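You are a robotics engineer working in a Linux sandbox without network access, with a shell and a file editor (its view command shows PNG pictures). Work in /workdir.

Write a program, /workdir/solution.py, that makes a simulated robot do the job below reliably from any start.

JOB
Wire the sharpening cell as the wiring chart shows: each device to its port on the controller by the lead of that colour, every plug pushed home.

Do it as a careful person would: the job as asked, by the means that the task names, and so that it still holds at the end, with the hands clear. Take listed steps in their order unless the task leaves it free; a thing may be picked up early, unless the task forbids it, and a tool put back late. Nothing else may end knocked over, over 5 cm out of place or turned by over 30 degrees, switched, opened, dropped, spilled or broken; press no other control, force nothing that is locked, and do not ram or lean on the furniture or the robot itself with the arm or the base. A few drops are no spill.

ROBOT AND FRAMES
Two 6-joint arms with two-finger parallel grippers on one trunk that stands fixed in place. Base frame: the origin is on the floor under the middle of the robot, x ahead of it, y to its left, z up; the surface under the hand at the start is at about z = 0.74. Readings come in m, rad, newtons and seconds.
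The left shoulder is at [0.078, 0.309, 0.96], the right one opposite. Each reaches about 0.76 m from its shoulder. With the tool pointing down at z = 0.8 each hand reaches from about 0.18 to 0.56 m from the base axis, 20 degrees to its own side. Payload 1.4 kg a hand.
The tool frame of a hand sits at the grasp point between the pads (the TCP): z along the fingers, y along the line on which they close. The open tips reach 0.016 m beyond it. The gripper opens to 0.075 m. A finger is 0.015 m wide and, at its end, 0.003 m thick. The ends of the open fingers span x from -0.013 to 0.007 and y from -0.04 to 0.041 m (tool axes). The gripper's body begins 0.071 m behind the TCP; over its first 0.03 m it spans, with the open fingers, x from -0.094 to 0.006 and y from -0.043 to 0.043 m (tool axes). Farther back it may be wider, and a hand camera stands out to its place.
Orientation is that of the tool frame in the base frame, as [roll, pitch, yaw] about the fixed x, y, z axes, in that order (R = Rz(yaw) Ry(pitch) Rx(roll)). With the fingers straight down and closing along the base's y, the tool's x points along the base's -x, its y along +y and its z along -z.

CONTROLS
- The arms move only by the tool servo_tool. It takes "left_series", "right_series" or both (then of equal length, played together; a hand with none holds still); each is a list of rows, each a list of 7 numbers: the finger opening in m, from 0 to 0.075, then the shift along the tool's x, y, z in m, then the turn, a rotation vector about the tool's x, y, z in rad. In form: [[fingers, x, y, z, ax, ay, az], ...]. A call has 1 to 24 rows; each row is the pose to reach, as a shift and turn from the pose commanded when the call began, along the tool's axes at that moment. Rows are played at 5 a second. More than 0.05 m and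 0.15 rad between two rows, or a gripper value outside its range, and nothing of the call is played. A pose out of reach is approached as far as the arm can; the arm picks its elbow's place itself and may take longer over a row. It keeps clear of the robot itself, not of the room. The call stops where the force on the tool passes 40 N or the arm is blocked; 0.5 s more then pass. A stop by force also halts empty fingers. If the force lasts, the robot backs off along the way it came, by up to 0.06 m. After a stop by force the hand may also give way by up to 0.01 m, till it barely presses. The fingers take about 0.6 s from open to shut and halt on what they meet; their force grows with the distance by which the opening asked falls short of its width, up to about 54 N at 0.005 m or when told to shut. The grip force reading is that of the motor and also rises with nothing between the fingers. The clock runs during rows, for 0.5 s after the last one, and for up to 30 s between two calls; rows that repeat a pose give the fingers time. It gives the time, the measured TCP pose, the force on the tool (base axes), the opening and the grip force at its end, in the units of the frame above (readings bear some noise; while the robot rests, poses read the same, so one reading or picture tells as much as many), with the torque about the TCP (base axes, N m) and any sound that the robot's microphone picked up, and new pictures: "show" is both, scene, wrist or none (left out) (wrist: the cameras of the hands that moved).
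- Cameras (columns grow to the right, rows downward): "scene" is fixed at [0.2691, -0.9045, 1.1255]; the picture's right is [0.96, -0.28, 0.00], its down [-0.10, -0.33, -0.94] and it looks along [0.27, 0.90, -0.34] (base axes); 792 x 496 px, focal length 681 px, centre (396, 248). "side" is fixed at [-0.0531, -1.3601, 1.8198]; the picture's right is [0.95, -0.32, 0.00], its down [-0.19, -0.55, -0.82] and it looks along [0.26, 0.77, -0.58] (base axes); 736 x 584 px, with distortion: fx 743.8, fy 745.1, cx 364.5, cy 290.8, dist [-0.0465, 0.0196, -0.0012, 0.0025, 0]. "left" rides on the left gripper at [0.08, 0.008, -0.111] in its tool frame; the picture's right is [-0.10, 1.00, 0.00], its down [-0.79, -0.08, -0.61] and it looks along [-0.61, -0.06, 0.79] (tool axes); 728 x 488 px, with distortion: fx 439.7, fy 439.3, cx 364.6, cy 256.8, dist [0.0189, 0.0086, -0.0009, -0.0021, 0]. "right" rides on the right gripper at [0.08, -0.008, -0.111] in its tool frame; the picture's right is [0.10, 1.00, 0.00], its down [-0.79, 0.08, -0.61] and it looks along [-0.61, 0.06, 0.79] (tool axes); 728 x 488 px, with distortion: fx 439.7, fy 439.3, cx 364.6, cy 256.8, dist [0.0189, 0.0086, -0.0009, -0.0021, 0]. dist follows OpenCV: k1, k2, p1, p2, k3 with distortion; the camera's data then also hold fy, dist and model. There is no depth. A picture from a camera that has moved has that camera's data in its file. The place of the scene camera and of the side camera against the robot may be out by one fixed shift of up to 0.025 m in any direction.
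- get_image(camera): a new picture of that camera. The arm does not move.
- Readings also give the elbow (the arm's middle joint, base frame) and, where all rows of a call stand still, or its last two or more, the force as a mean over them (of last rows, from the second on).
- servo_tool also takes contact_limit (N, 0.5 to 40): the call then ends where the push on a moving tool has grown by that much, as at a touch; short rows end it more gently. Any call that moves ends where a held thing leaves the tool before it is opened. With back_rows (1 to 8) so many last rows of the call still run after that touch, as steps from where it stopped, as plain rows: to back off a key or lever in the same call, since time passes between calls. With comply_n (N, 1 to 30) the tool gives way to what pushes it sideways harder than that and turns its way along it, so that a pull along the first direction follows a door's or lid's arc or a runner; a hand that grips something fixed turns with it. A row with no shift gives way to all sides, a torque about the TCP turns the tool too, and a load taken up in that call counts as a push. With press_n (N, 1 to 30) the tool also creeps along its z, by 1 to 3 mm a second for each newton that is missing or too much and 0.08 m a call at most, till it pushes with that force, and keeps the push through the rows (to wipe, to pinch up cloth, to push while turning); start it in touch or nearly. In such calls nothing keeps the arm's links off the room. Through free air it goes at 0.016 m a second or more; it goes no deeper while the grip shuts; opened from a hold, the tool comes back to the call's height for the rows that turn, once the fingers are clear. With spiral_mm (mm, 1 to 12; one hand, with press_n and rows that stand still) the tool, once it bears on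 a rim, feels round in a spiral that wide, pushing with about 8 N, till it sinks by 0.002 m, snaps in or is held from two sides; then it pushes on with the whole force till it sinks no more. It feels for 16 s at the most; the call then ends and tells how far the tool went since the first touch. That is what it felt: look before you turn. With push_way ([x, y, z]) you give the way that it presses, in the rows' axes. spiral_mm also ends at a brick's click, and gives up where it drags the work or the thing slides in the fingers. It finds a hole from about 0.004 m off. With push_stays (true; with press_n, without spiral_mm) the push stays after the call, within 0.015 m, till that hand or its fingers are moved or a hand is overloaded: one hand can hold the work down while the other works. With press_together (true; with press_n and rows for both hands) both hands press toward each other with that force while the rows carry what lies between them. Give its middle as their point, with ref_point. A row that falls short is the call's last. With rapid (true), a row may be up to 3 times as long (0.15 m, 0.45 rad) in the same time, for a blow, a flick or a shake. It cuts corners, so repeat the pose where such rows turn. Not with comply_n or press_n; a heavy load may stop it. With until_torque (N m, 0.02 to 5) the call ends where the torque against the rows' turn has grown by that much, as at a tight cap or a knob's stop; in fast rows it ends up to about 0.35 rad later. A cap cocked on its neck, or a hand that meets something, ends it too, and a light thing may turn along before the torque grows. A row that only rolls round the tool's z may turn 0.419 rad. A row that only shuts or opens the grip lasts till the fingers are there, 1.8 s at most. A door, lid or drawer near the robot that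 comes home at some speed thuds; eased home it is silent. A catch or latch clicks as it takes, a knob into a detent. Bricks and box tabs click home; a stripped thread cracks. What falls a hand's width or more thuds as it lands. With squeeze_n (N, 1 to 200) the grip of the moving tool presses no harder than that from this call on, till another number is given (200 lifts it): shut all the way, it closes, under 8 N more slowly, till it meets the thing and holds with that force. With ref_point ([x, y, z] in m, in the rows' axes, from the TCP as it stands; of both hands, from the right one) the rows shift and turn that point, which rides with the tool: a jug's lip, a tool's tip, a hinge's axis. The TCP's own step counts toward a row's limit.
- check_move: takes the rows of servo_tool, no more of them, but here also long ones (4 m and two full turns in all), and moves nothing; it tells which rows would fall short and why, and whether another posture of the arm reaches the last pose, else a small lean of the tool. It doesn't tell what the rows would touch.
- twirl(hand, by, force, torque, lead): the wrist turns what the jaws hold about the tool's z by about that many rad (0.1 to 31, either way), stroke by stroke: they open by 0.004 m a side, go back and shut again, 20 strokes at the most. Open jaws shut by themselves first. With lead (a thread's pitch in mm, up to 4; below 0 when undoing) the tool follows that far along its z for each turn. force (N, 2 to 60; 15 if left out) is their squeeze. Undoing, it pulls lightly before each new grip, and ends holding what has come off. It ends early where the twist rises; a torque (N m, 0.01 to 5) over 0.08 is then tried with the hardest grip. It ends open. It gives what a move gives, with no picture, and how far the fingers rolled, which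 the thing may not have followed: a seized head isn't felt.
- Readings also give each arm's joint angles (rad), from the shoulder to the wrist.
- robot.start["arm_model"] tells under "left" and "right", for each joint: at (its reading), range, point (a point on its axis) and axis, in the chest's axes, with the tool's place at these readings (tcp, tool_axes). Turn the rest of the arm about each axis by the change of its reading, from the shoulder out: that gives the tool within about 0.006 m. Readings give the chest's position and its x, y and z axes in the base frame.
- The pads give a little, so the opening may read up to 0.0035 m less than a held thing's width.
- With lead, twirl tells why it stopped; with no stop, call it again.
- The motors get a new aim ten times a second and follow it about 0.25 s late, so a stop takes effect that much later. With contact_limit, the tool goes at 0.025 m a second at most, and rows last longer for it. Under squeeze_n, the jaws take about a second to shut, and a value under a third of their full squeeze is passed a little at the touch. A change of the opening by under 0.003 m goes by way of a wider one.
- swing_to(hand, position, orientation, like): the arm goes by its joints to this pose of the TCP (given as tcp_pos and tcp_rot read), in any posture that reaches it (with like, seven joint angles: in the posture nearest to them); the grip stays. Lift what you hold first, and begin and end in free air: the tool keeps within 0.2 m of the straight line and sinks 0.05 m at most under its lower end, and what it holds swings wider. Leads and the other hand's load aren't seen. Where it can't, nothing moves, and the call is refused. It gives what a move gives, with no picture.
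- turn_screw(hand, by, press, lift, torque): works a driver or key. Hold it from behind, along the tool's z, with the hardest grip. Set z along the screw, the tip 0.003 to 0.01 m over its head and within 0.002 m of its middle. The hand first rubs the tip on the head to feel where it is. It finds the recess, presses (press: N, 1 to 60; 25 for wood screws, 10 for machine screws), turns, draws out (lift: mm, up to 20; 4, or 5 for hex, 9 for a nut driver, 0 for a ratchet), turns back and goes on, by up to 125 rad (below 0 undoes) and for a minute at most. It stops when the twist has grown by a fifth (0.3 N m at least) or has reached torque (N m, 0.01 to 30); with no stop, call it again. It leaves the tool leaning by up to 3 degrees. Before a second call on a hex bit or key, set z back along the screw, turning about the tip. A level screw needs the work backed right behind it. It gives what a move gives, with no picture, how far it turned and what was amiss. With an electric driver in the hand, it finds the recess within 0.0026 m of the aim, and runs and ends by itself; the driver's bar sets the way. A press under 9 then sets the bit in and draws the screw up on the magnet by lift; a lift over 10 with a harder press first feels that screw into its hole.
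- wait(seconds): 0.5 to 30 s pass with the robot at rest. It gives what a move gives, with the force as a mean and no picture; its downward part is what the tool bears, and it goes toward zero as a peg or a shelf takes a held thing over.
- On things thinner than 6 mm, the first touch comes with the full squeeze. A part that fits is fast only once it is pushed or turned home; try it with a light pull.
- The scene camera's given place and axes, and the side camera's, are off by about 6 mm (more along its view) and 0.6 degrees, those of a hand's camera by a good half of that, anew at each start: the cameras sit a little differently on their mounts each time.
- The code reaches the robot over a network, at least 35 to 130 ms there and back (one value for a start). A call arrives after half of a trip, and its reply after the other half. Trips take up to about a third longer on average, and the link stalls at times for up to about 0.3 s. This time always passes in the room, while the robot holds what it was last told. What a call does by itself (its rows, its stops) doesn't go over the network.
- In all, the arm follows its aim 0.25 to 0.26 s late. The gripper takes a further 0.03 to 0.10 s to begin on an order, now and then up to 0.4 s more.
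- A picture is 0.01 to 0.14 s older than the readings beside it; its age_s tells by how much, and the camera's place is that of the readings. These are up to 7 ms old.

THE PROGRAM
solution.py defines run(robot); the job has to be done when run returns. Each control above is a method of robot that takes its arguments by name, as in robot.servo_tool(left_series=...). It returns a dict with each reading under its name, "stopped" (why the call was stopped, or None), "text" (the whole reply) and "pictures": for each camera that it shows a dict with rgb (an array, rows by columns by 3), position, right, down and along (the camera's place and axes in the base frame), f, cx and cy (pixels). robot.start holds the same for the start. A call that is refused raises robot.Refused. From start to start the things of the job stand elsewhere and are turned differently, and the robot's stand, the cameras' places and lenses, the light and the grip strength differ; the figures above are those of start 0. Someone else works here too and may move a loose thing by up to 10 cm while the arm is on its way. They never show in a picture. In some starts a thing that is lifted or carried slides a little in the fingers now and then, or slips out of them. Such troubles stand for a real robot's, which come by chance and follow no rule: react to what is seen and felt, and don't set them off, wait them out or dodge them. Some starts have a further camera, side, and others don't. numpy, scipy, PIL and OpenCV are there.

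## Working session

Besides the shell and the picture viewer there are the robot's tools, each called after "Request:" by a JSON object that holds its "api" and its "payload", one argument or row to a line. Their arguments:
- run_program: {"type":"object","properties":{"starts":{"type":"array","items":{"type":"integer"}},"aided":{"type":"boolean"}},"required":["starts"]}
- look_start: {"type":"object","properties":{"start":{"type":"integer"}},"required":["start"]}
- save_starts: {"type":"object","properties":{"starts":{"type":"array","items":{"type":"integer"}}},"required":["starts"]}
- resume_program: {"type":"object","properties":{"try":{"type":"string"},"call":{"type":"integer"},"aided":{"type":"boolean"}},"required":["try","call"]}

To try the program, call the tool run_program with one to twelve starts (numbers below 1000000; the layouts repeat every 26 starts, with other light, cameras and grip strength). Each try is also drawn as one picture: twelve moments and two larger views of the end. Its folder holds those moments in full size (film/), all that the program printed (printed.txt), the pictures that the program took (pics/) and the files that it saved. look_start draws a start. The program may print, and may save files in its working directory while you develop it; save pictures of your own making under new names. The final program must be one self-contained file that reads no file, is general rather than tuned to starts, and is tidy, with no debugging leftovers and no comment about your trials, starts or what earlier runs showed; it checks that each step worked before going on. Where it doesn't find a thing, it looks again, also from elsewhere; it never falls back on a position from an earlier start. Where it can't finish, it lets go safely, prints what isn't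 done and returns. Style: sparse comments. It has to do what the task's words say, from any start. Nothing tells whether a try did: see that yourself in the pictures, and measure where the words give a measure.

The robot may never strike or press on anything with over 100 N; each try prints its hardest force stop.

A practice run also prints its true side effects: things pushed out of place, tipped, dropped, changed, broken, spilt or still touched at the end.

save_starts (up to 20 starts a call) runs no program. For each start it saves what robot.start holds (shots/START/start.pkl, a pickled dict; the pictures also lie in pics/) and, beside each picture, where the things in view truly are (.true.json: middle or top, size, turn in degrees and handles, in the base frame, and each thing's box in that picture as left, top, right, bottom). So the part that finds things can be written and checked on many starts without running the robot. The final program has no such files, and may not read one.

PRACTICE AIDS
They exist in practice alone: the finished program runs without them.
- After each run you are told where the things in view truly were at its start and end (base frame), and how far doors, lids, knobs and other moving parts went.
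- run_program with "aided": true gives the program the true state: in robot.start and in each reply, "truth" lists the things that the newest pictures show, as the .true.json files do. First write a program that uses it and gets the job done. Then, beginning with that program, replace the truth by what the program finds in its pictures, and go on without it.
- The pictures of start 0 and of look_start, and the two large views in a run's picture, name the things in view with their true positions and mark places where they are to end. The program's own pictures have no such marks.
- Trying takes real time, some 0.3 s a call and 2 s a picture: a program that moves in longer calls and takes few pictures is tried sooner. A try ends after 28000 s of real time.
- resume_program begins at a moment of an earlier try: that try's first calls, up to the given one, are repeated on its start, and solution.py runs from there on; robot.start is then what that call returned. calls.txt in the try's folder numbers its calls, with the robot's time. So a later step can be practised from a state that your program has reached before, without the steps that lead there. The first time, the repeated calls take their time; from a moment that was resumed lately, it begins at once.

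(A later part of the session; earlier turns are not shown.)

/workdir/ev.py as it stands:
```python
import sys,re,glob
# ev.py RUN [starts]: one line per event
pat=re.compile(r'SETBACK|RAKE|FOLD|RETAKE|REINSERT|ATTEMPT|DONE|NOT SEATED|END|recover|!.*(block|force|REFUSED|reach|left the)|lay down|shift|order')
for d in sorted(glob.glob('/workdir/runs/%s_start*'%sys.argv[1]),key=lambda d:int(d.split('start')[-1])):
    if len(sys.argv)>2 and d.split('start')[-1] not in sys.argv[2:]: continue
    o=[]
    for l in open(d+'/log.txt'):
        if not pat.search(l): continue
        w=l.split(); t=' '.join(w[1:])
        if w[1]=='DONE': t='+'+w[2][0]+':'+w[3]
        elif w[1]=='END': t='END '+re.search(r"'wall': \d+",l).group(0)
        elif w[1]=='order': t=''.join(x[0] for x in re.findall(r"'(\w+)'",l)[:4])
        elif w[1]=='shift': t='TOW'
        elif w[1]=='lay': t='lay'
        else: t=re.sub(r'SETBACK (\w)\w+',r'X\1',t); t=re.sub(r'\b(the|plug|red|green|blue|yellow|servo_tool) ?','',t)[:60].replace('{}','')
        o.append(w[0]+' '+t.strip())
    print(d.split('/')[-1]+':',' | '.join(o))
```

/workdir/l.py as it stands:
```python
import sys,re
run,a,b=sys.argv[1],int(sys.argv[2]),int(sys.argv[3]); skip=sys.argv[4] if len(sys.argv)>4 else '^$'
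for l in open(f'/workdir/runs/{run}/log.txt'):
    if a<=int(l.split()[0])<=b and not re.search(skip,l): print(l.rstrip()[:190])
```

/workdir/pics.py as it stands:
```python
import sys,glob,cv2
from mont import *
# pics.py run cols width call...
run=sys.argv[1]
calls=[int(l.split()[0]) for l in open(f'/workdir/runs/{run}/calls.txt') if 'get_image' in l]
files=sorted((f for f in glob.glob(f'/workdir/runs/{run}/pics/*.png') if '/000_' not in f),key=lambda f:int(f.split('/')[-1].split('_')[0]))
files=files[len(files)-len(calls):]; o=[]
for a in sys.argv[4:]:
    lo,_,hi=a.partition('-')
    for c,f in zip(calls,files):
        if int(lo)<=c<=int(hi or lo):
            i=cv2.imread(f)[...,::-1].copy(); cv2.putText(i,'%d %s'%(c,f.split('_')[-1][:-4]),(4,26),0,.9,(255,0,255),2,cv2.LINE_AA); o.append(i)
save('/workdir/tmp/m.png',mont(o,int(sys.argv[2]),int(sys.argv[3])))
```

Request:
{"api": "run_program", "payload": {
  "starts": [26,27,28,29,30,31,32,33,34,35,36,37],
  "aided": true
}}

```text
start 26: the program ran to its end; ended at 1170 s after 819 calls; force stops 0; side effects: none; picture: runs/037_start26/film.png
truly, at the start (base frame, m): blue lead middle [0.611, 0.245, 0.742]; blue plug middle [0.493, 0.282, 0.745], turned -73.0 degrees; blue plug middle [0.534, 0.148, 0.745], turned -73.0 degrees; yellow lead middle [0.556, 0.051, 0.743]; yellow plug middle [0.448, 0.116, 0.746], turned -87.0 degrees; yellow plug middle [0.455, -0.023, 0.746], turned -87.0 degrees; green lead middle [0.557, -0.129, 0.743]; green plug middle [0.448, -0.066, 0.746], turned -86.0 degrees; green plug middle [0.457, -0.206, 0.746], turned -86.0 degrees; red lead middle [0.613, -0.397, 0.743]; red plug middle [0.544, -0.294, 0.746], turned -112.0 degrees; red plug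 middle [0.492, -0.424, 0.746], turned -112.0 degrees; door lever middle [0.039, 0.572, 1.021], turned to -0.0 degrees (shut 0.0, open 40.0); wiring chart middle [0.741, -0.093, 0.888], turned -90.0 degrees
truly, at the end (base frame, m): blue lead middle [0.269, 0.117, 0.829]; blue plug middle [0.305, 0.24, 0.784], turned 179.0 degrees; blue plug middle [0.305, 0.026, 0.784], turned 179.0 degrees; yellow lead middle [0.355, 0.001, 0.829]; yellow plug middle [0.305, 0.12, 0.782], turned 139.0 degrees; yellow plug middle [0.305, -0.101, 0.782], turned -130.0 degrees; green lead middle [0.35, -0.167, 0.849]; green plug middle [0.305, -0.059, 0.782], turned -51.0 degrees; green plug middle [0.305, -0.28, 0.782], turned 62.0 degrees; red lead middle [0.342, -0.287, 0.847]; red plug middle [0.305, -0.185, 0.784], turned -60.0 degrees; red plug middle [0.305, -0.4, 0.784], turned -48.0 degrees; door lever middle [0.039, 0.572, 1.021], turned to -0.0 degrees (shut 0.0, open 40.0)
truly, parts that move: door lever turns from 0 (shut) to 40 (open) degrees: -0 at the start, -0 to -0 on the way, -0 at the end
plugged: ['2', '3', 'CAM', 'MOTOR', 'camera', 'lamp', 'relay', 'sensor']

start 27: the program ran to its end; ended at 1428 s after 989 calls; force stops 0; side effects: none; picture: runs/037_start27/film.png
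truly, at the start (base frame, m): blue lead middle [0.682, 0.117, 0.743]; blue plug middle [0.593, 0.228, 0.745], turned -115.0 degrees; blue plug middle [0.588, 0.09, 0.746], turned -126.0 degrees; yellow lead middle [0.647, -0.003, 0.744]; yellow plug middle [0.525, 0.009, 0.746], turned -66.0 degrees; yellow plug middle [0.58, -0.111, 0.746], turned -60.0 degrees; green lead middle [0.71, -0.16, 0.744]; green plug middle [0.66, -0.027, 0.746], turned -124.0 degrees; green plug middle [0.599, -0.166, 0.746], turned -117.0 degrees; red lead middle [0.664, -0.338, 0.743]; red plug middle [0.557, -0.276, 0.746], turned -86.0 degrees; red plug middle [0.567, -0.416, 0.746], turned -86.0 degrees
truly, at the end (base frame, m): blue lead middle [0.452, 0.191, 0.829]; blue plug middle [0.406, 0.075, 0.785], turned 1.0 degrees; blue plug middle [0.405, 0.29, 0.784], turned 1.0 degrees; yellow lead middle [0.44, 0.074, 0.807]; yellow plug middle [0.405, -0.051, 0.782], turned 1.0 degrees; yellow plug middle [0.405, 0.17, 0.781], turned 0.0 degrees; green lead middle [0.377, -0.128, 0.782]; green plug middle [0.405, -0.23, 0.782], turned 180.0 degrees; green plug middle [0.405, -0.009, 0.782], turned -132.0 degrees; red lead middle [0.458, -0.248, 0.836]; red plug middle [0.405, -0.135, 0.784], turned -51.0 degrees; red plug middle [0.405, -0.35, 0.784], turned 0.0 degrees; door lever middle [0.139, 0.622, 1.021], turned to -0.0 degrees (shut 0.0, open 40.0)
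truly, parts that move: door lever turns from 0 (shut) to 40 (open) degrees: -0 at the start, -0 to -0 on the way, -0 at the end; socket switch turns from -7 (shut) to 7 (open) degrees: -7 at the start, -7 to -7 on the way, -7 at the end; second socket switch turns from -7 (shut) to 7 (open) degrees: 7 at the start, 7 to 7 on the way, 7 at the end
plugged: ['2', '3', 'CAM', 'MOTOR', 'camera', 'lamp', 'relay', 'sensor']

start 28: the program ran to its end; ended at 1064 s after 753 calls; force stops 0; side effects: none; picture: runs/037_start28/film.png
truly, at the start (base frame, m): blue lead middle [0.664, 0.201, 0.742]; blue plug middle [0.601, 0.308, 0.745], turned -116.0 degrees; blue plug middle [0.541, 0.182, 0.745], turned -116.0 degrees; yellow lead middle [0.703, 0.088, 0.745]; yellow plug middle [0.606, 0.106, 0.746], turned -79.0 degrees; yellow plug middle [0.634, -0.031, 0.746], turned -79.0 degrees; green lead middle [0.706, -0.072, 0.743]; green plug middle [0.604, 0.018, 0.746], turned -80.0 degrees; green plug middle [0.629, -0.12, 0.746], turned -80.0 degrees; red lead middle [0.711, -0.227, 0.743]; red plug middle [0.581, -0.181, 0.746], turned -60.0 degrees; red plug middle [0.651, -0.302, 0.746], turned -60.0 degrees
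truly, at the end (base frame, m): blue lead middle [0.432, 0.21, 0.799]; blue plug middle [0.405, 0.34, 0.784], turned 0.0 degrees; blue plug middle [0.405, 0.125, 0.784], turned -178.0 degrees; yellow lead middle [0.38, 0.094, 0.829]; yellow plug middle [0.405, -0.001, 0.782], turned -49.0 degrees; yellow plug middle [0.405, 0.22, 0.782], turned 83.0 degrees; green lead middle [0.41, -0.058, 0.832]; green plug middle [0.405, -0.18, 0.782], turned -88.0 degrees; green plug middle [0.405, 0.041, 0.782], turned -129.0 degrees; red lead middle [0.431, -0.198, 0.836]; red plug middle [0.405, -0.085, 0.784], turned -20.0 degrees; red plug middle [0.405, -0.3, 0.784], turned -89.0 degrees; door lever middle [0.139, 0.672, 1.021], turned to -0.0 degrees (shut 0.0, open 40.0)
truly, parts that move: door lever turns from 0 (shut) to 40 (open) degrees: -0 at the start, -0 to -0 on the way, -0 at the end
plugged: ['2', '3', 'CAM', 'MOTOR', 'camera', 'lamp', 'relay', 'sensor']

start 29: the program ran to its end; ended at 1057 s after 757 calls; force stops 0; side effects: none; picture: runs/037_start29/film.png
truly, at the start (base frame, m): blue lead middle [0.718, 0.242, 0.742]; blue plug middle [0.657, 0.339, 0.745], turned -119.0 degrees; blue plug middle [0.589, 0.217, 0.745], turned -119.0 degrees; yellow lead middle [0.702, 0.039, 0.744]; yellow plug middle [0.629, 0.082, 0.746], turned -101.0 degrees; yellow plug middle [0.602, -0.056, 0.746], turned -101.0 degrees; green lead middle [0.709, -0.053, 0.744]; green plug middle [0.589, 0.003, 0.746], turned -77.0 degrees; green plug middle [0.62, -0.133, 0.746], turned -79.0 degrees; red lead middle [0.66, -0.205, 0.743]; red plug middle [0.545, -0.156, 0.746], turned -81.0 degrees; red plug middle [0.573, -0.293,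 0.746], turned -79.0 degrees
truly, at the end (base frame, m): blue lead middle [0.441, 0.233, 0.804]; blue plug middle [0.405, 0.34, 0.784], turned -2.0 degrees; blue plug middle [0.405, 0.125, 0.784], turned -179.0 degrees; yellow lead middle [0.389, 0.088, 0.832]; yellow plug middle [0.405, -0.001, 0.782], turned -37.0 degrees; yellow plug middle [0.405, 0.22, 0.782], turned 82.0 degrees; green lead middle [0.452, -0.063, 0.808]; green plug middle [0.405, 0.041, 0.782], turned -12.0 degrees; green plug middle [0.405, -0.18, 0.782], turned 59.0 degrees; red lead middle [0.366, -0.209, 0.847]; red plug middle [0.405, -0.3, 0.784], turned 91.0 degrees; red plug middle [0.405, -0.085, 0.784], turned -112.0 degrees
truly, parts that move: door lever turns from 0 (shut) to 40 (open) degrees: -0 at the start, -0 to -0 on the way, -0 at the end
plugged: ['2', '3', 'CAM', 'MOTOR', 'camera', 'lamp', 'relay', 'sensor']

start 30: the program ran to its end; ended at 1564 s after 1047 calls; force stops 2, the hardest at 582 N; side effects: none; picture: runs/037_start30/film.png
truly, at the start (base frame, m): blue lead middle [0.632, 0.162, 0.743]; blue plug middle [0.542, 0.185, 0.745], turned -85.0 degrees; blue plug middle [0.555, 0.046, 0.745], turned -85.0 degrees; yellow lead middle [0.601, 0.022, 0.743]; yellow plug middle [0.495, 0.092, 0.746], turned -80.0 degrees; yellow plug middle [0.519, -0.046, 0.746], turned -80.0 degrees; green lead middle [0.6, -0.191, 0.745]; green plug middle [0.507, -0.137, 0.746], turned -95.0 degrees; green plug middle [0.495, -0.277, 0.746], turned -95.0 degrees; red lead middle [0.549, -0.27, 0.743]; red plug middle [0.464, -0.18, 0.746], turned -102.0 degrees; red plug middle [0.434, -0.317, 0.746], turned -102.0 degrees; door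 lever middle [0.039, 0.572, 1.021], turned to -0.0 degrees (shut 0.0, open 40.0)
truly, at the end (base frame, m): blue lead middle [0.337, 0.138, 0.793]; blue plug middle [0.304, 0.24, 0.784], turned 0.0 degrees; blue plug middle [0.305, 0.024, 0.784], turned -179.0 degrees; yellow lead middle [0.322, 0.011, 0.845]; yellow plug middle [0.305, 0.12, 0.782], turned -61.0 degrees; yellow plug middle [0.305, -0.101, 0.782], turned -130.0 degrees; green lead middle [0.315, -0.176, 0.788]; green plug middle [0.305, -0.28, 0.782], turned -104.0 degrees; green plug middle [0.305, -0.059, 0.782], turned -39.0 degrees; red lead middle [0.304, -0.323, 0.816]; red plug middle [0.305, -0.186, 0.784], turned -62.0 degrees; red plug middle [0.305, -0.4, 0.784], turned 0.0 degrees; door lever middle [0.039, 0.572, 1.021], turned to -0.0 degrees (shut 0.0, open 40.0)
truly, parts that move: door lever turns from 0 (shut) to 40 (open) degrees: -0 at the start, -0 to -0 on the way, -0 at the end
plugged: ['2', '3', 'CAM', 'MOTOR', 'camera', 'lamp', 'relay', 'sensor']

start 31: the program ran to its end; ended at 1083 s after 732 calls; force stops 0; side effects: none; picture: runs/037_start31/film.png
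truly, at the start (base frame, m): blue lead middle [0.569, 0.379, 0.742]; blue plug middle [0.445, 0.387, 0.745], turned -59.0 degrees; blue plug middle [0.517, 0.267, 0.745], turned -59.0 degrees; yellow lead middle [0.634, 0.065, 0.743]; yellow plug middle [0.548, 0.157, 0.746], turned -103.0 degrees; yellow plug middle [0.516, 0.02, 0.746], turned -103.0 degrees; green lead middle [0.605, -0.12, 0.743]; green plug middle [0.512, -0.035, 0.746], turned -98.0 degrees; green plug middle [0.491, -0.174, 0.746], turned -99.0 degrees; red lead middle [0.686, -0.261, 0.743]; red plug middle [0.61, -0.143, 0.746], turned -94.0 degrees; red plug middle [0.601, -0.283, 0.746], turned -94.0 degrees
truly, at the end (base frame, m): blue lead middle [0.379, 0.183, 0.805]; blue plug middle [0.355, 0.29, 0.784], turned -179.0 degrees; blue plug middle [0.355, 0.075, 0.784], turned -179.0 degrees; yellow lead middle [0.405, 0.049, 0.802]; yellow plug middle [0.355, 0.17, 0.782], turned 113.0 degrees; yellow plug middle [0.355, -0.051, 0.782], turned -169.0 degrees; green lead middle [0.387, -0.103, 0.843]; green plug middle [0.355, -0.009, 0.782], turned -40.0 degrees; green plug middle [0.355, -0.23, 0.782], turned 130.0 degrees; red lead middle [0.395, -0.247, 0.84]; red plug middle [0.355, -0.135, 0.784], turned -20.0 degrees; red plug middle [0.355, -0.35, 0.784], turned -89.0 degrees
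plugged: ['2', '3', 'CAM', 'MOTOR', 'camera', 'lamp', 'relay', 'sensor']

start 32: the program ran to its end; ended at 1597 s after 1142 calls; force stops 0; side effects: none; picture: runs/037_start32/film.png
truly, at the start (base frame, m): blue lead middle [0.688, 0.315, 0.742]; blue plug middle [0.566, 0.335, 0.745], turned -65.0 degrees; blue plug middle [0.625, 0.208, 0.745], turned -65.0 degrees; yellow lead middle [0.689, 0.074, 0.743]; yellow plug middle [0.564, 0.123, 0.746], turned -65.0 degrees; yellow plug middle [0.624, -0.004, 0.746], turned -65.0 degrees; green lead middle [0.702, -0.138, 0.743]; green plug middle [0.603, -0.082, 0.746], turned -89.0 degrees; green plug middle [0.606, -0.221, 0.746], turned -89.0 degrees; red lead middle [0.726, -0.224, 0.744]; red plug middle [0.628, -0.148, 0.746], turned -93.0 degrees; red plug middle [0.62, -0.288, 0.746], turned -93.0 degrees
truly, at the end (base frame, m): blue lead middle [0.444, 0.178, 0.797]; blue plug middle [0.405, 0.29, 0.784], turned 179.0 degrees; blue plug middle [0.405, 0.075, 0.784], turned 180.0 degrees; yellow lead middle [0.421, 0.082, 0.809]; yellow plug middle [0.405, -0.051, 0.782], turned -47.0 degrees; yellow plug middle [0.405, 0.17, 0.782], turned -12.0 degrees; green lead middle [0.435, -0.119, 0.796]; green plug middle [0.405, -0.009, 0.782], turned -11.0 degrees; green plug middle [0.405, -0.23, 0.782], turned 100.0 degrees; red lead middle [0.437, -0.238, 0.801]; red plug middle [0.404, -0.135, 0.784], turned 9.0 degrees; red plug middle [0.404, -0.35, 0.784], turned 180.0 degrees; door lever middle [0.139, 0.622, 1.021], turned to -0.0 degrees (shut 0.0, open 40.0)
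truly, parts that move: door lever turns from 0 (shut) to 40 (open) degrees: -0 at the start, -0 to -0 on the way, -0 at the end
plugged: ['2', '3', 'CAM', 'MOTOR', 'camera', 'lamp', 'relay', 'sensor']

start 33: the program ran to its end; ended at 1250 s after 872 calls; force stops 0; side effects: none; picture: runs/037_start33/film.png
truly, at the start (base frame, m): blue lead middle [0.645, 0.294, 0.742]; blue plug middle [0.541, 0.363, 0.745], turned -89.0 degrees; blue plug middle [0.543, 0.223, 0.745], turned -89.0 degrees; yellow lead middle [0.643, 0.001, 0.744]; yellow plug middle [0.545, 0.037, 0.746], turned -87.0 degrees; yellow plug middle [0.553, -0.102, 0.746], turned -87.0 degrees; green lead middle [0.644, -0.133, 0.743]; green plug middle [0.579, -0.063, 0.746], turned -112.0 degrees; green plug middle [0.526, -0.192, 0.746], turned -112.0 degrees; red lead middle [0.706, -0.3, 0.744]; red plug middle [0.601, -0.232, 0.746], turned -88.0 degrees; red plug middle [0.605, -0.371, 0.746], turned -88.0 degrees
truly, at the end (base frame, m): blue lead middle [0.401, 0.169, 0.804]; blue plug middle [0.355, 0.29, 0.784], turned 180.0 degrees; blue plug middle [0.355, 0.075, 0.784], turned -178.0 degrees; yellow lead middle [0.4, 0.043, 0.824]; yellow plug middle [0.355, 0.17, 0.782], turned 150.0 degrees; yellow plug middle [0.355, -0.051, 0.782], turned -143.0 degrees; green lead middle [0.306, -0.133, 0.809]; green plug middle [0.355, -0.23, 0.782], turned -50.0 degrees; green plug middle [0.355, -0.009, 0.782], turned -146.0 degrees; red lead middle [0.407, -0.233, 0.81]; red plug middle [0.355, -0.135, 0.784], turned -19.0 degrees; red plug middle [0.355, -0.35, 0.784], turned 40.0 degrees; door lever middle [0.089, 0.622, 1.021], turned to -0.0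 degrees (shut 0.0, open 40.0)
truly, parts that move: door lever turns from 0 (shut) to 40 (open) degrees: -0 at the start, -0 to -0 on the way, -0 at the end
plugged: ['2', '3', 'CAM', 'MOTOR', 'camera', 'lamp', 'relay', 'sensor']

start 34: the program ran to its end; ended at 1092 s after 757 calls; force stops 0; side effects: none; picture: runs/037_start34/film.png
truly, at the start (base frame, m): blue lead middle [0.641, 0.09, 0.744]; blue plug middle [0.592, 0.21, 0.745], turned -127.0 degrees; blue plug middle [0.523, 0.089, 0.745], turned -127.0 degrees; yellow lead middle [0.673, 0.082, 0.743]; yellow plug middle [0.56, 0.149, 0.746], turned -92.0 degrees; yellow plug middle [0.575, 0.006, 0.747], turned -86.0 degrees; green lead middle [0.639, -0.057, 0.743]; green plug middle [0.513, -0.045, 0.746], turned -61.0 degrees; green plug middle [0.58, -0.169, 0.746], turned -63.0 degrees; red lead middle [0.658, -0.376, 0.743]; red plug middle [0.562, -0.298, 0.746], turned -95.0 degrees; red plug middle [0.549, -0.437, 0.746], turned -95.0 degrees; door lever middle [0.139, 0.622, 1.021], turned to -0.0 degrees (shut 0.0, open 40.0)
truly, at the end (base frame, m): blue lead middle [0.446, 0.172, 0.825]; blue plug middle [0.405, 0.29, 0.784], turned 2.0 degrees; blue plug middle [0.405, 0.075, 0.784], turned 180.0 degrees; yellow lead middle [0.449, 0.044, 0.811]; yellow plug middle [0.405, 0.17, 0.782], turned 81.0 degrees; yellow plug middle [0.405, -0.051, 0.782], turned -121.0 degrees; green lead middle [0.446, -0.125, 0.808]; green plug middle [0.405, -0.009, 0.782], turned -10.0 degrees; green plug middle [0.405, -0.23, 0.782], turned 0.0 degrees; red lead middle [0.456, -0.232, 0.834]; red plug middle [0.405, -0.135, 0.784], turned -29.0 degrees; red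 plug middle [0.405, -0.35, 0.784], turned 11.0 degrees; door lever middle [0.139, 0.622, 1.021], turned to -0.0 degrees (shut 0.0, open 40.0)
truly, parts that move: door lever turns from 0 (shut) to 40 (open) degrees: -0 at the start, -0 to -0 on the way, -0 at the end
plugged: ['2', '3', 'CAM', 'MOTOR', 'camera', 'lamp', 'relay', 'sensor']

start 35: the program ran to its end; ended at 1348 s after 934 calls; force stops 0; side effects: none; picture: runs/037_start35/film.png
truly, at the start (base frame, m): blue lead middle [0.711, 0.321, 0.742]; blue plug middle [0.588, 0.334, 0.745], turned -62.0 degrees; blue plug middle [0.654, 0.211, 0.745], turned -62.0 degrees; yellow lead middle [0.652, 0.005, 0.743]; yellow plug middle [0.607, 0.123, 0.746], turned -125.0 degrees; yellow plug middle [0.526, 0.009, 0.746], turned -126.0 degrees; green lead middle [0.714, -0.12, 0.744]; green plug middle [0.621, -0.034, 0.746], turned -86.0 degrees; green plug middle [0.631, -0.174, 0.746], turned -86.0 degrees; red lead middle [0.664, -0.252, 0.743]; red plug middle [0.545, -0.218, 0.746], turned -72.0 degrees; red plug middle [0.588, -0.351, 0.746], turned -72.0 degrees
truly, at the end (base frame, m): blue lead middle [0.397, 0.195, 0.793]; blue plug middle [0.406, 0.289, 0.784], turned -179.0 degrees; blue plug middle [0.405, 0.075, 0.784], turned 180.0 degrees; yellow lead middle [0.451, 0.056, 0.803]; yellow plug middle [0.405, 0.17, 0.784], turned -165.0 degrees; yellow plug middle [0.405, -0.051, 0.783], turned -168.0 degrees; green lead middle [0.415, -0.13, 0.806]; green plug middle [0.405, -0.23, 0.782], turned -169.0 degrees; green plug middle [0.405, -0.01, 0.782], turned 98.0 degrees; red lead middle [0.438, -0.266, 0.824]; red plug middle [0.405, -0.35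, 0.784], turned -90.0 degrees; red plug middle [0.405, -0.136, 0.785], turned -101.0 degrees
truly, parts that move: door lever turns from 0 (shut) to 40 (open) degrees: -0 at the start, -0 to -0 on the way, -0 at the end
plugged: ['2', '3', 'CAM', 'MOTOR', 'camera', 'lamp', 'relay', 'sensor']

start 36: the program ran to its end; ended at 1260 s after 868 calls; force stops 0; side effects: none; picture: runs/037_start36/film.png
truly, at the start (base frame, m): blue lead middle [0.646, 0.191, 0.742]; blue plug middle [0.577, 0.295, 0.745], turned -112.0 degrees; blue plug middle [0.524, 0.165, 0.745], turned -112.0 degrees; yellow lead middle [0.69, 0.05, 0.744]; yellow plug middle [0.597, 0.094, 0.746], turned -92.0 degrees; yellow plug middle [0.592, -0.046, 0.746], turned -92.0 degrees; green lead middle [0.65, -0.046, 0.743]; green plug middle [0.544, 0.022, 0.746], turned -89.0 degrees; green plug middle [0.546, -0.118, 0.746], turned -89.0 degrees; red lead middle [0.669, -0.202, 0.743]; red plug middle [0.545, -0.203, 0.746], turned -55.0 degrees; red plug middle [0.625, -0.318, 0.746], turned -55.0 degrees
truly, at the end (base frame, m): blue lead middle [0.436, 0.231, 0.863]; blue plug middle [0.405, 0.34, 0.784], turned 0.0 degrees; blue plug middle [0.405, 0.125, 0.784], turned -178.0 degrees; yellow lead middle [0.407, 0.094, 0.81]; yellow plug middle [0.405, -0.001, 0.782], turned -39.0 degrees; yellow plug middle [0.405, 0.22, 0.782], turned 92.0 degrees; green lead middle [0.449, -0.058, 0.828]; green plug middle [0.405, 0.041, 0.782], turned -61.0 degrees; green plug middle [0.405, -0.18, 0.782], turned 89.0 degrees; red lead middle [0.423, -0.216, 0.801]; red plug middle [0.405, -0.3, 0.784], turned 179.0 degrees; red plug middle [0.404, -0.086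, 0.784], turned -111.0 degrees; door lever middle [0.139, 0.672, 1.021], turned to -0.0 degrees (shut 0.0, open 40.0)
truly, parts that move: door lever turns from 0 (shut) to 40 (open) degrees: -0 at the start, -0 to -0 on the way, -0 at the end; socket switch turns from -7 (shut) to 7 (open) degrees: -7 at the start, -7 to -7 on the way, -7 at the end
plugged: ['2', '3', 'CAM', 'MOTOR', 'camera', 'lamp', 'relay', 'sensor']

start 37: the program ran to its end; ended at 1130 s after 780 calls; force stops 0; side effects: none; picture: runs/037_start37/film.png
truly, at the start (base frame, m): blue lead middle [0.626, 0.296, 0.742]; blue plug middle [0.533, 0.379, 0.745], turned -97.0 degrees; blue plug middle [0.516, 0.24, 0.745], turned -97.0 degrees; yellow lead middle [0.649, -0.018, 0.744]; yellow plug middle [0.54, 0.012, 0.746], turned -78.0 degrees; yellow plug middle [0.569, -0.125, 0.746], turned -78.0 degrees; green lead middle [0.565, -0.011, 0.743]; green plug middle [0.45, 0.042, 0.746], turned -81.0 degrees; green plug middle [0.472, -0.096, 0.746], turned -81.0 degrees; red lead middle [0.746, -0.248, 0.745]; red plug middle [0.624, -0.221, 0.746], turned -68.0 degrees; red plug middle [0.677, -0.351, 0.746], turned -68.0 degrees
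truly, at the end (base frame, m): blue lead middle [0.362, 0.183, 0.803]; blue plug middle [0.355, 0.075, 0.784], turned -178.0 degrees; blue plug middle [0.355, 0.29, 0.784], turned -2.0 degrees; yellow lead middle [0.328, 0.067, 0.849]; yellow plug middle [0.355, 0.17, 0.782], turned 152.0 degrees; yellow plug middle [0.355, -0.051, 0.782], turned -151.0 degrees; green lead middle [0.314, -0.126, 0.813]; green plug middle [0.355, -0.23, 0.782], turned 130.0 degrees; green plug middle [0.355, -0.009, 0.782], turned -143.0 degrees; red lead middle [0.393, -0.257, 0.844]; red plug middle [0.355, -0.136, 0.784], turned -21.0 degrees; red plug middle [0.355, -0.35, 0.784], turned 0.0 degrees
truly, parts that move: door lever turns from 0 (shut) to 40 (open) degrees: -0 at the start, -0 to -0 on the way, -0 at the end
plugged: ['2', '3', 'CAM', 'MOTOR', 'camera', 'lamp', 'relay', 'sensor']
```

```bash
cd /workdir && cp -r src old/src_037; python3 ev.py 037 | sed -E 's/ \| [0-9]+ \+[a-z]:[A-Za-z0-9]+/ +/g; s/037_start//' | cut -c1-700; grep -n "force on the tool" runs/037_start30/log.txt | cut -c1-200
```

```text
26: 39 gybr + + + + | 389 RETAKE fingers caught more than | 409 RETAKE fingers caught more than | 427 RETAKE fingers caught more than | 432 Xb hands cannot pass | 432 lay + + + + | 819 END 'wall': 1770
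27: 35 gryb + | 176 RETAKE hands did not meet to pass | 206 RAKE (0.200 0.980 0.000) -4.50 0.045 + + + + + | 593 Xb fingers do not get down to | 608 TOW + | 738 Xb hands cannot pass | 738 lay | 885 ATTEMPT failed did not go into camera + | 989 END 'wall': 1932
28: 35 ygbr + + + + | 424 RAKE (0.952 -0.307 0.000) -4.50 0.045 + + + + | 753 END 'wall': 1632
29: 35 ygbr + + + + + | 510 RETAKE hands did not meet to pass + + + | 757 END 'wall': 1610
30: 39 gbyr + + + + + | 523 Xy is no longer where it was | 579 RETAKE hands did not meet to pass | 582 ! stopped in row 11 (right hand): force on tool passed its l | 584 Xy right arm was stopped on its way | 586 ! stopped in row 5 (right hand): force on tool passed its li | 589 lay | 606 NOT SEATED 2 | 614 ATTEMPT failed right arm was stopped on its way | 618 NOT SEATED lamp + + + + + | 1047 END 'wall': 2208
31: 35 ybrg + + + + + + | 597 RAKE (-0.517 -0.856 0.000) -3.44 0.045 + + | 717 ! None {'left hand out of reach': "row 6 (row 6: arm would m | 719 ATTEMPT failed left arm was stopped on its way | 720 ! None {'left hand out of reach': "row 1 (row 1: arm would m | 722 ATTEMPT failed left arm was stopped on its way | 732 END 'wall': 1689
32: 35 ybrg + + | 330 ATTEMPT failed did not go into CAM + | 418 Xb hands cannot pass | 418 lay + + | 695 RETAKE hands did not meet to pass + | 795 RAKE (0.386 0.922 0.000) -4.50 0.045 + + | 959 NOT SEATED CAM | 959 NOT SEATED MOTOR | 985 Xb is not seen in fingers | 985 lay + + | 1142 END 'wall': 2267
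33: 35 ygbr + + + | 342 ! stopped in row 3 (left hand): arm was blocked; commanded p + + | 523 ATTEMPT failed is held badly for its socket | 580 ATTEMPT failed is held badly for its socket + + | 778 ! None {'left hand out of reach': 'row 11 (row 11: arm would | 780 RETAKE left arm was stopped on its way + | 858 ! None {'left hand out of reach': "row 6 (row 6: arm would m | 860 ATTEMPT failed left arm was stopped on its way | 872 END 'wall': 1866
34: 35 bygr + + + + + + + + | 757 END 'wall': 1634
35: 35 ybrg + + + + + | 466 Xr lies badly for hands | 478 TOW + | 601 RETAKE left arm cannot reach a pose | 613 RETAKE left arm cannot reach a pose + | 758 ! stopped in row 4 (left hand): arm was blocked; commanded p | 760 RETAKE left arm was stopped on its way | 780 RETAKE fingers caught more than | 794 RETAKE fingers caught more than | 799 Xg hands cannot pass | 799 lay + | 934 END 'wall': 2073
36: 35 ygbr + + + + + | 540 Xb fingers do not get down to | 554 TOW + + | 780 Xr hands cannot pass | 780 lay + | 868 END 'wall': 1813
37: 35 ygbr + + + + + | 461 Xb hands cannot pass | 461 lay + + + | 768 ! None {'left hand out of reach': "row 6 (row 6: arm would m | 770 ATTEMPT failed left arm was stopped on its way | 780 END 'wall': 1787
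245: 582    ! servo_tool stopped in row 11 (right hand): the force on the tool passed its limit at 51 N (the readings are from after the stop); the commanded pose is now the measured one {'heard': 'po
247: 586    ! servo_tool stopped in row 5 (right hand): the force on the tool passed its limit at 582 N (the readings are from after the stop); the commanded pose is now the measured one {}
```

```bash
cd /workdir && python3 l.py 037_start30 500 620 'settle|fit |again|lower|hole|option|label' | sed 's/\[phi [^]]*\] ->//' | cut -c1-190; grep -n get_image runs/037_start30/calls.txt | awk -F: '{print $2}' | awk '$1>=560 && $1<=600 {printf "%s ", $1}'; sed -n '578,590p' runs/037_start30/calls.txt; ls runs/037_start30/film; python3 pics.py 037_start30 3 1450 560-600
```

```text
 502    ! servo_tool None {'heard': 'snap'}
 505 push 4:-5.3 8:-9.8 11:-15.7 relaxed -13.57 True TRUE (-8.3 -0.7 2.1) tilt 1 yaw -151.0
 505 DONE yellow 3 (0.830 0.558 -0.005)
 513 find yellow 0 left [] 0 TRUE [0.388, -0.085, 0.746] t90 y170.0 z[0.74, 0.753] [0.305, -0.101, 0.782] t1 y-151.0 z[0.756, 0.807]
 515 find yellow 1 left [] 1 TRUE [0.388, -0.085, 0.746] t90 y170.0 z[0.74, 0.753] [0.305, -0.101, 0.782] t1 y-151.0 z[0.756, 0.807]
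 518 find yellow 2 left ['(0.379 -0.088 0.747)'] 0 TRUE [0.388, -0.085, 0.746] t90 y170.0 z[0.74, 0.753] [0.305, -0.101, 0.782] t1 y-151.0 z[0.756, 0.807]
 518 plan yellow sensor 8.51 (0.379 -0.088 0.747) (-0.117 0.993 0.000) right front
 520 aim 1.09 [phi -90.0 psi 0 s 11.5 off 0.0 y 0.0] skew 1.314e-16 tilt 0 q2 1.64
 523 SETBACK yellow the yellow plug is no longer where it was
 530 find yellow 0 right [] 2 TRUE [0.388, -0.085, 0.746] t90 y173.0 z[0.74, 0.753] [0.305, -0.101, 0.782] t1 y-151.0 z[0.756, 0.807]
 532 find yellow 1 right ['(0.376 -0.089 0.747)'] 1 TRUE [0.388, -0.085, 0.746] t90 y173.0 z[0.74, 0.753] [0.305, -0.101, 0.782] t1 y-151.0 z[0.756, 0.807]
 532 plan yellow sensor 10.80 (0.376 -0.089 0.747) (-0.124 0.992 0.000) left front
 533 aim 2.80 [phi 115.0 psi 180 s 11.5 off 0.8 y -0.0] skew 1.851e-16 tilt -7.017e-15 q2 1.50
 536 aim 0.84 [phi 115.0 psi -90 s 11.5 off 0.8 y 0.0] skew -1.176e-16 tilt 0 q2 1.50
 540 low (0.170 0.448 -0.362) 1.00 0 TRUE (-10.1 0.4 0.1) tilt 90 yaw 174.0
 547 touch (-0.1 -1.1 2.9) load (0.0 0.0 0.0 -4.4 10.3 -0.0)
 548 shut left [phi 115.2 psi -90 s 10.4 off 3.7 y 0.4] 0.0122 None
 550 in hand left  [phi 115.1 psi -90 s 10.2 off 4.5 y 0.1] 0.89 0.0119 TRUE (-8.7 0.4 0.3) tilt 90 yaw -168.0
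 550 meet left 2.88 (0.339 0.050 0.920) (0.366 0.891 -0.269) [phi 15.0 psi 0 s -5.5 off -0.0 y 0.0] q2 1.51 2.62
 552 in hand left  [phi 115.1 psi -90 s 10.2 off 4.5 y 0.1] 0.86 0.012 TRUE (-3.1 6.9 2.4) tilt 65 yaw 70.0
 562 take (-14.8 -10.2 -10.9) 3.47 0.44 0.0354 TRUE (-2.0 -1.1 0.3) tilt 64 yaw 73.0
 571 take (-3.3 -1.3 1.0) 1.73 0.45 0.07895 TRUE (-7.3 -1.5 1.4) tilt 65 yaw 78.0
 579 at (-7.0 0.8 8.6) giver moved 7.07 load (-20.0 2.8 0.0 -55.7 52.5 -9.6)
 579 RETAKE the hands did not meet to pass the yellow plug
 582    ! servo_tool stopped in row 11 (right hand): the force on the tool passed its limit at 51 N (the readings are from after the stop); the commanded pose is now the measured one {'heard
 584 SETBACK yellow the right arm was stopped on its way
 586    ! servo_tool stopped in row 5 (right hand): the force on the tool passed its limit at 582 N (the readings are from after the stop); the commanded pose is now the measured one {}
 589 lay down (0.436 0.008 0.766) -0.13
 600 stands camera height -1.11 miss -1.13 slant 48.81 tilt 3.23 0.88 0 TRUE (-6.9 -1.0 -1.0) tilt 2 yaw 0.0
 602 stands CAM height -1.06 miss -1.33 slant 49.86 tilt 6.41 0.83 0.15 TRUE (-8.5 -0.3 -0.7) tilt 2 yaw -179.0
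 602 stands 2 height -0.48 miss 9.25 slant 49.01 tilt 9.14 0 0.71 TRUE (-83.9 -86.9 34.4) tilt 89 yaw -113.0
 602 stands 3 height 0.29 miss -0.18 slant 49.91 tilt 3.99 0.80 0 TRUE (-7.4 -0.1 -0.4) tilt 1 yaw -133.0
 604 stands 2 height -0.36 miss 5.79 slant 50.05 tilt 1.80 0 0.80 TRUE (-79.1 -96.4 34.5) tilt 89 yaw -113.0
 606 stands 2 height 5.506e-15 miss -2.379e-15 slant 53.85 tilt 0 0 0.65 TRUE (-84.5 -100.0 34.5) tilt 89 yaw -113.0
 606 NOT SEATED 2
 611 stands lamp height 3.54 miss 0.17 slant 50.30 tilt 5.46 0.98 0.01515 TRUE (-3.6 -2.1 -2.9) tilt 1 yaw -9.0
 612    ! servo_tool None {'right hand out of reac': "row 7 (row 7: the arm would meet the robot's body; short by 0.011 m and 0.105 rad)"}
 614 ATTEMPT failed the right arm was stopped on its way
 616 stands lamp height 3.37 miss -0.51 slant 51.16 tilt 5.72 1.00 0 TRUE (-7.4 2.8 -2.9) tilt 1 yaw -9.0
 618 stands lamp height 3.20 miss -0.02092 slant 51.26 tilt 7.27 1.00 0 TRUE (-3.5 0.6 -2.8) tilt 1 yaw -9.0
 618 NOT SEATED lamp
562 571 600 578 856.1 s servo_tool
579 857.1 s servo_tool
580 858.4 s servo_tool
581 860.6 s servo_tool
582 863.4 s servo_tool
583 864.2 s swing_to
584 865.1 s swing_to
585 866.5 s servo_tool
586 868.2 s servo_tool
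587 869.0 s swing_to
588 869.9 s swing_to
589 872.0 s servo_tool
590 876.0 s servo_tool
00_0s.png
01_54s.png
02_107s.png
03_152s.png
04_242s.png
05_373s.png
06_576s.png
07_748s.png
08_923s.png
09_1080s.png
10_1330s.png
11_1564s.png
```

View /workdir/tmp/m.png

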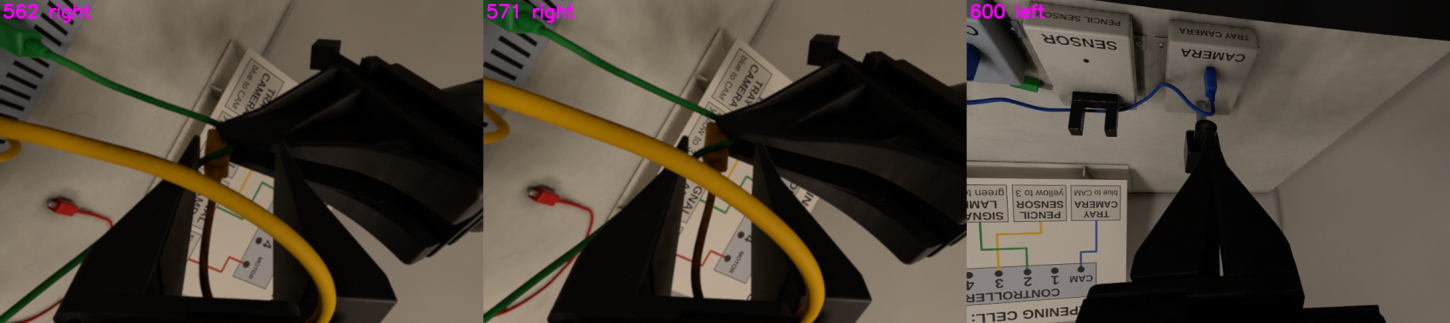

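```bash
cd /workdir && wc -l src/*.py && ls runs | tail -30
```

```text
   162 src/a_kin.py
   276 src/b_vision.py
   195 src/c_calib.py
   101 src/d_room.py
   309 src/e_arm.py
   262 src/f_plan.py
   255 src/g_find.py
   383 src/h_hands.py
   281 src/i_job.py
    86 src/x_dev.py
  2310 total
031_start9
032_start0
033_start0
034_start14
034_start15
034_start16
034_start17
034_start18
034_start19
034_start20
034_start21
034_start22
034_start23
034_start24
034_start25
035_start20
035_start24
036_start20
037_start26
037_start27
037_start28
037_start29
037_start30
037_start31
037_start32
037_start33
037_start34
037_start35
037_start36
037_start37
```

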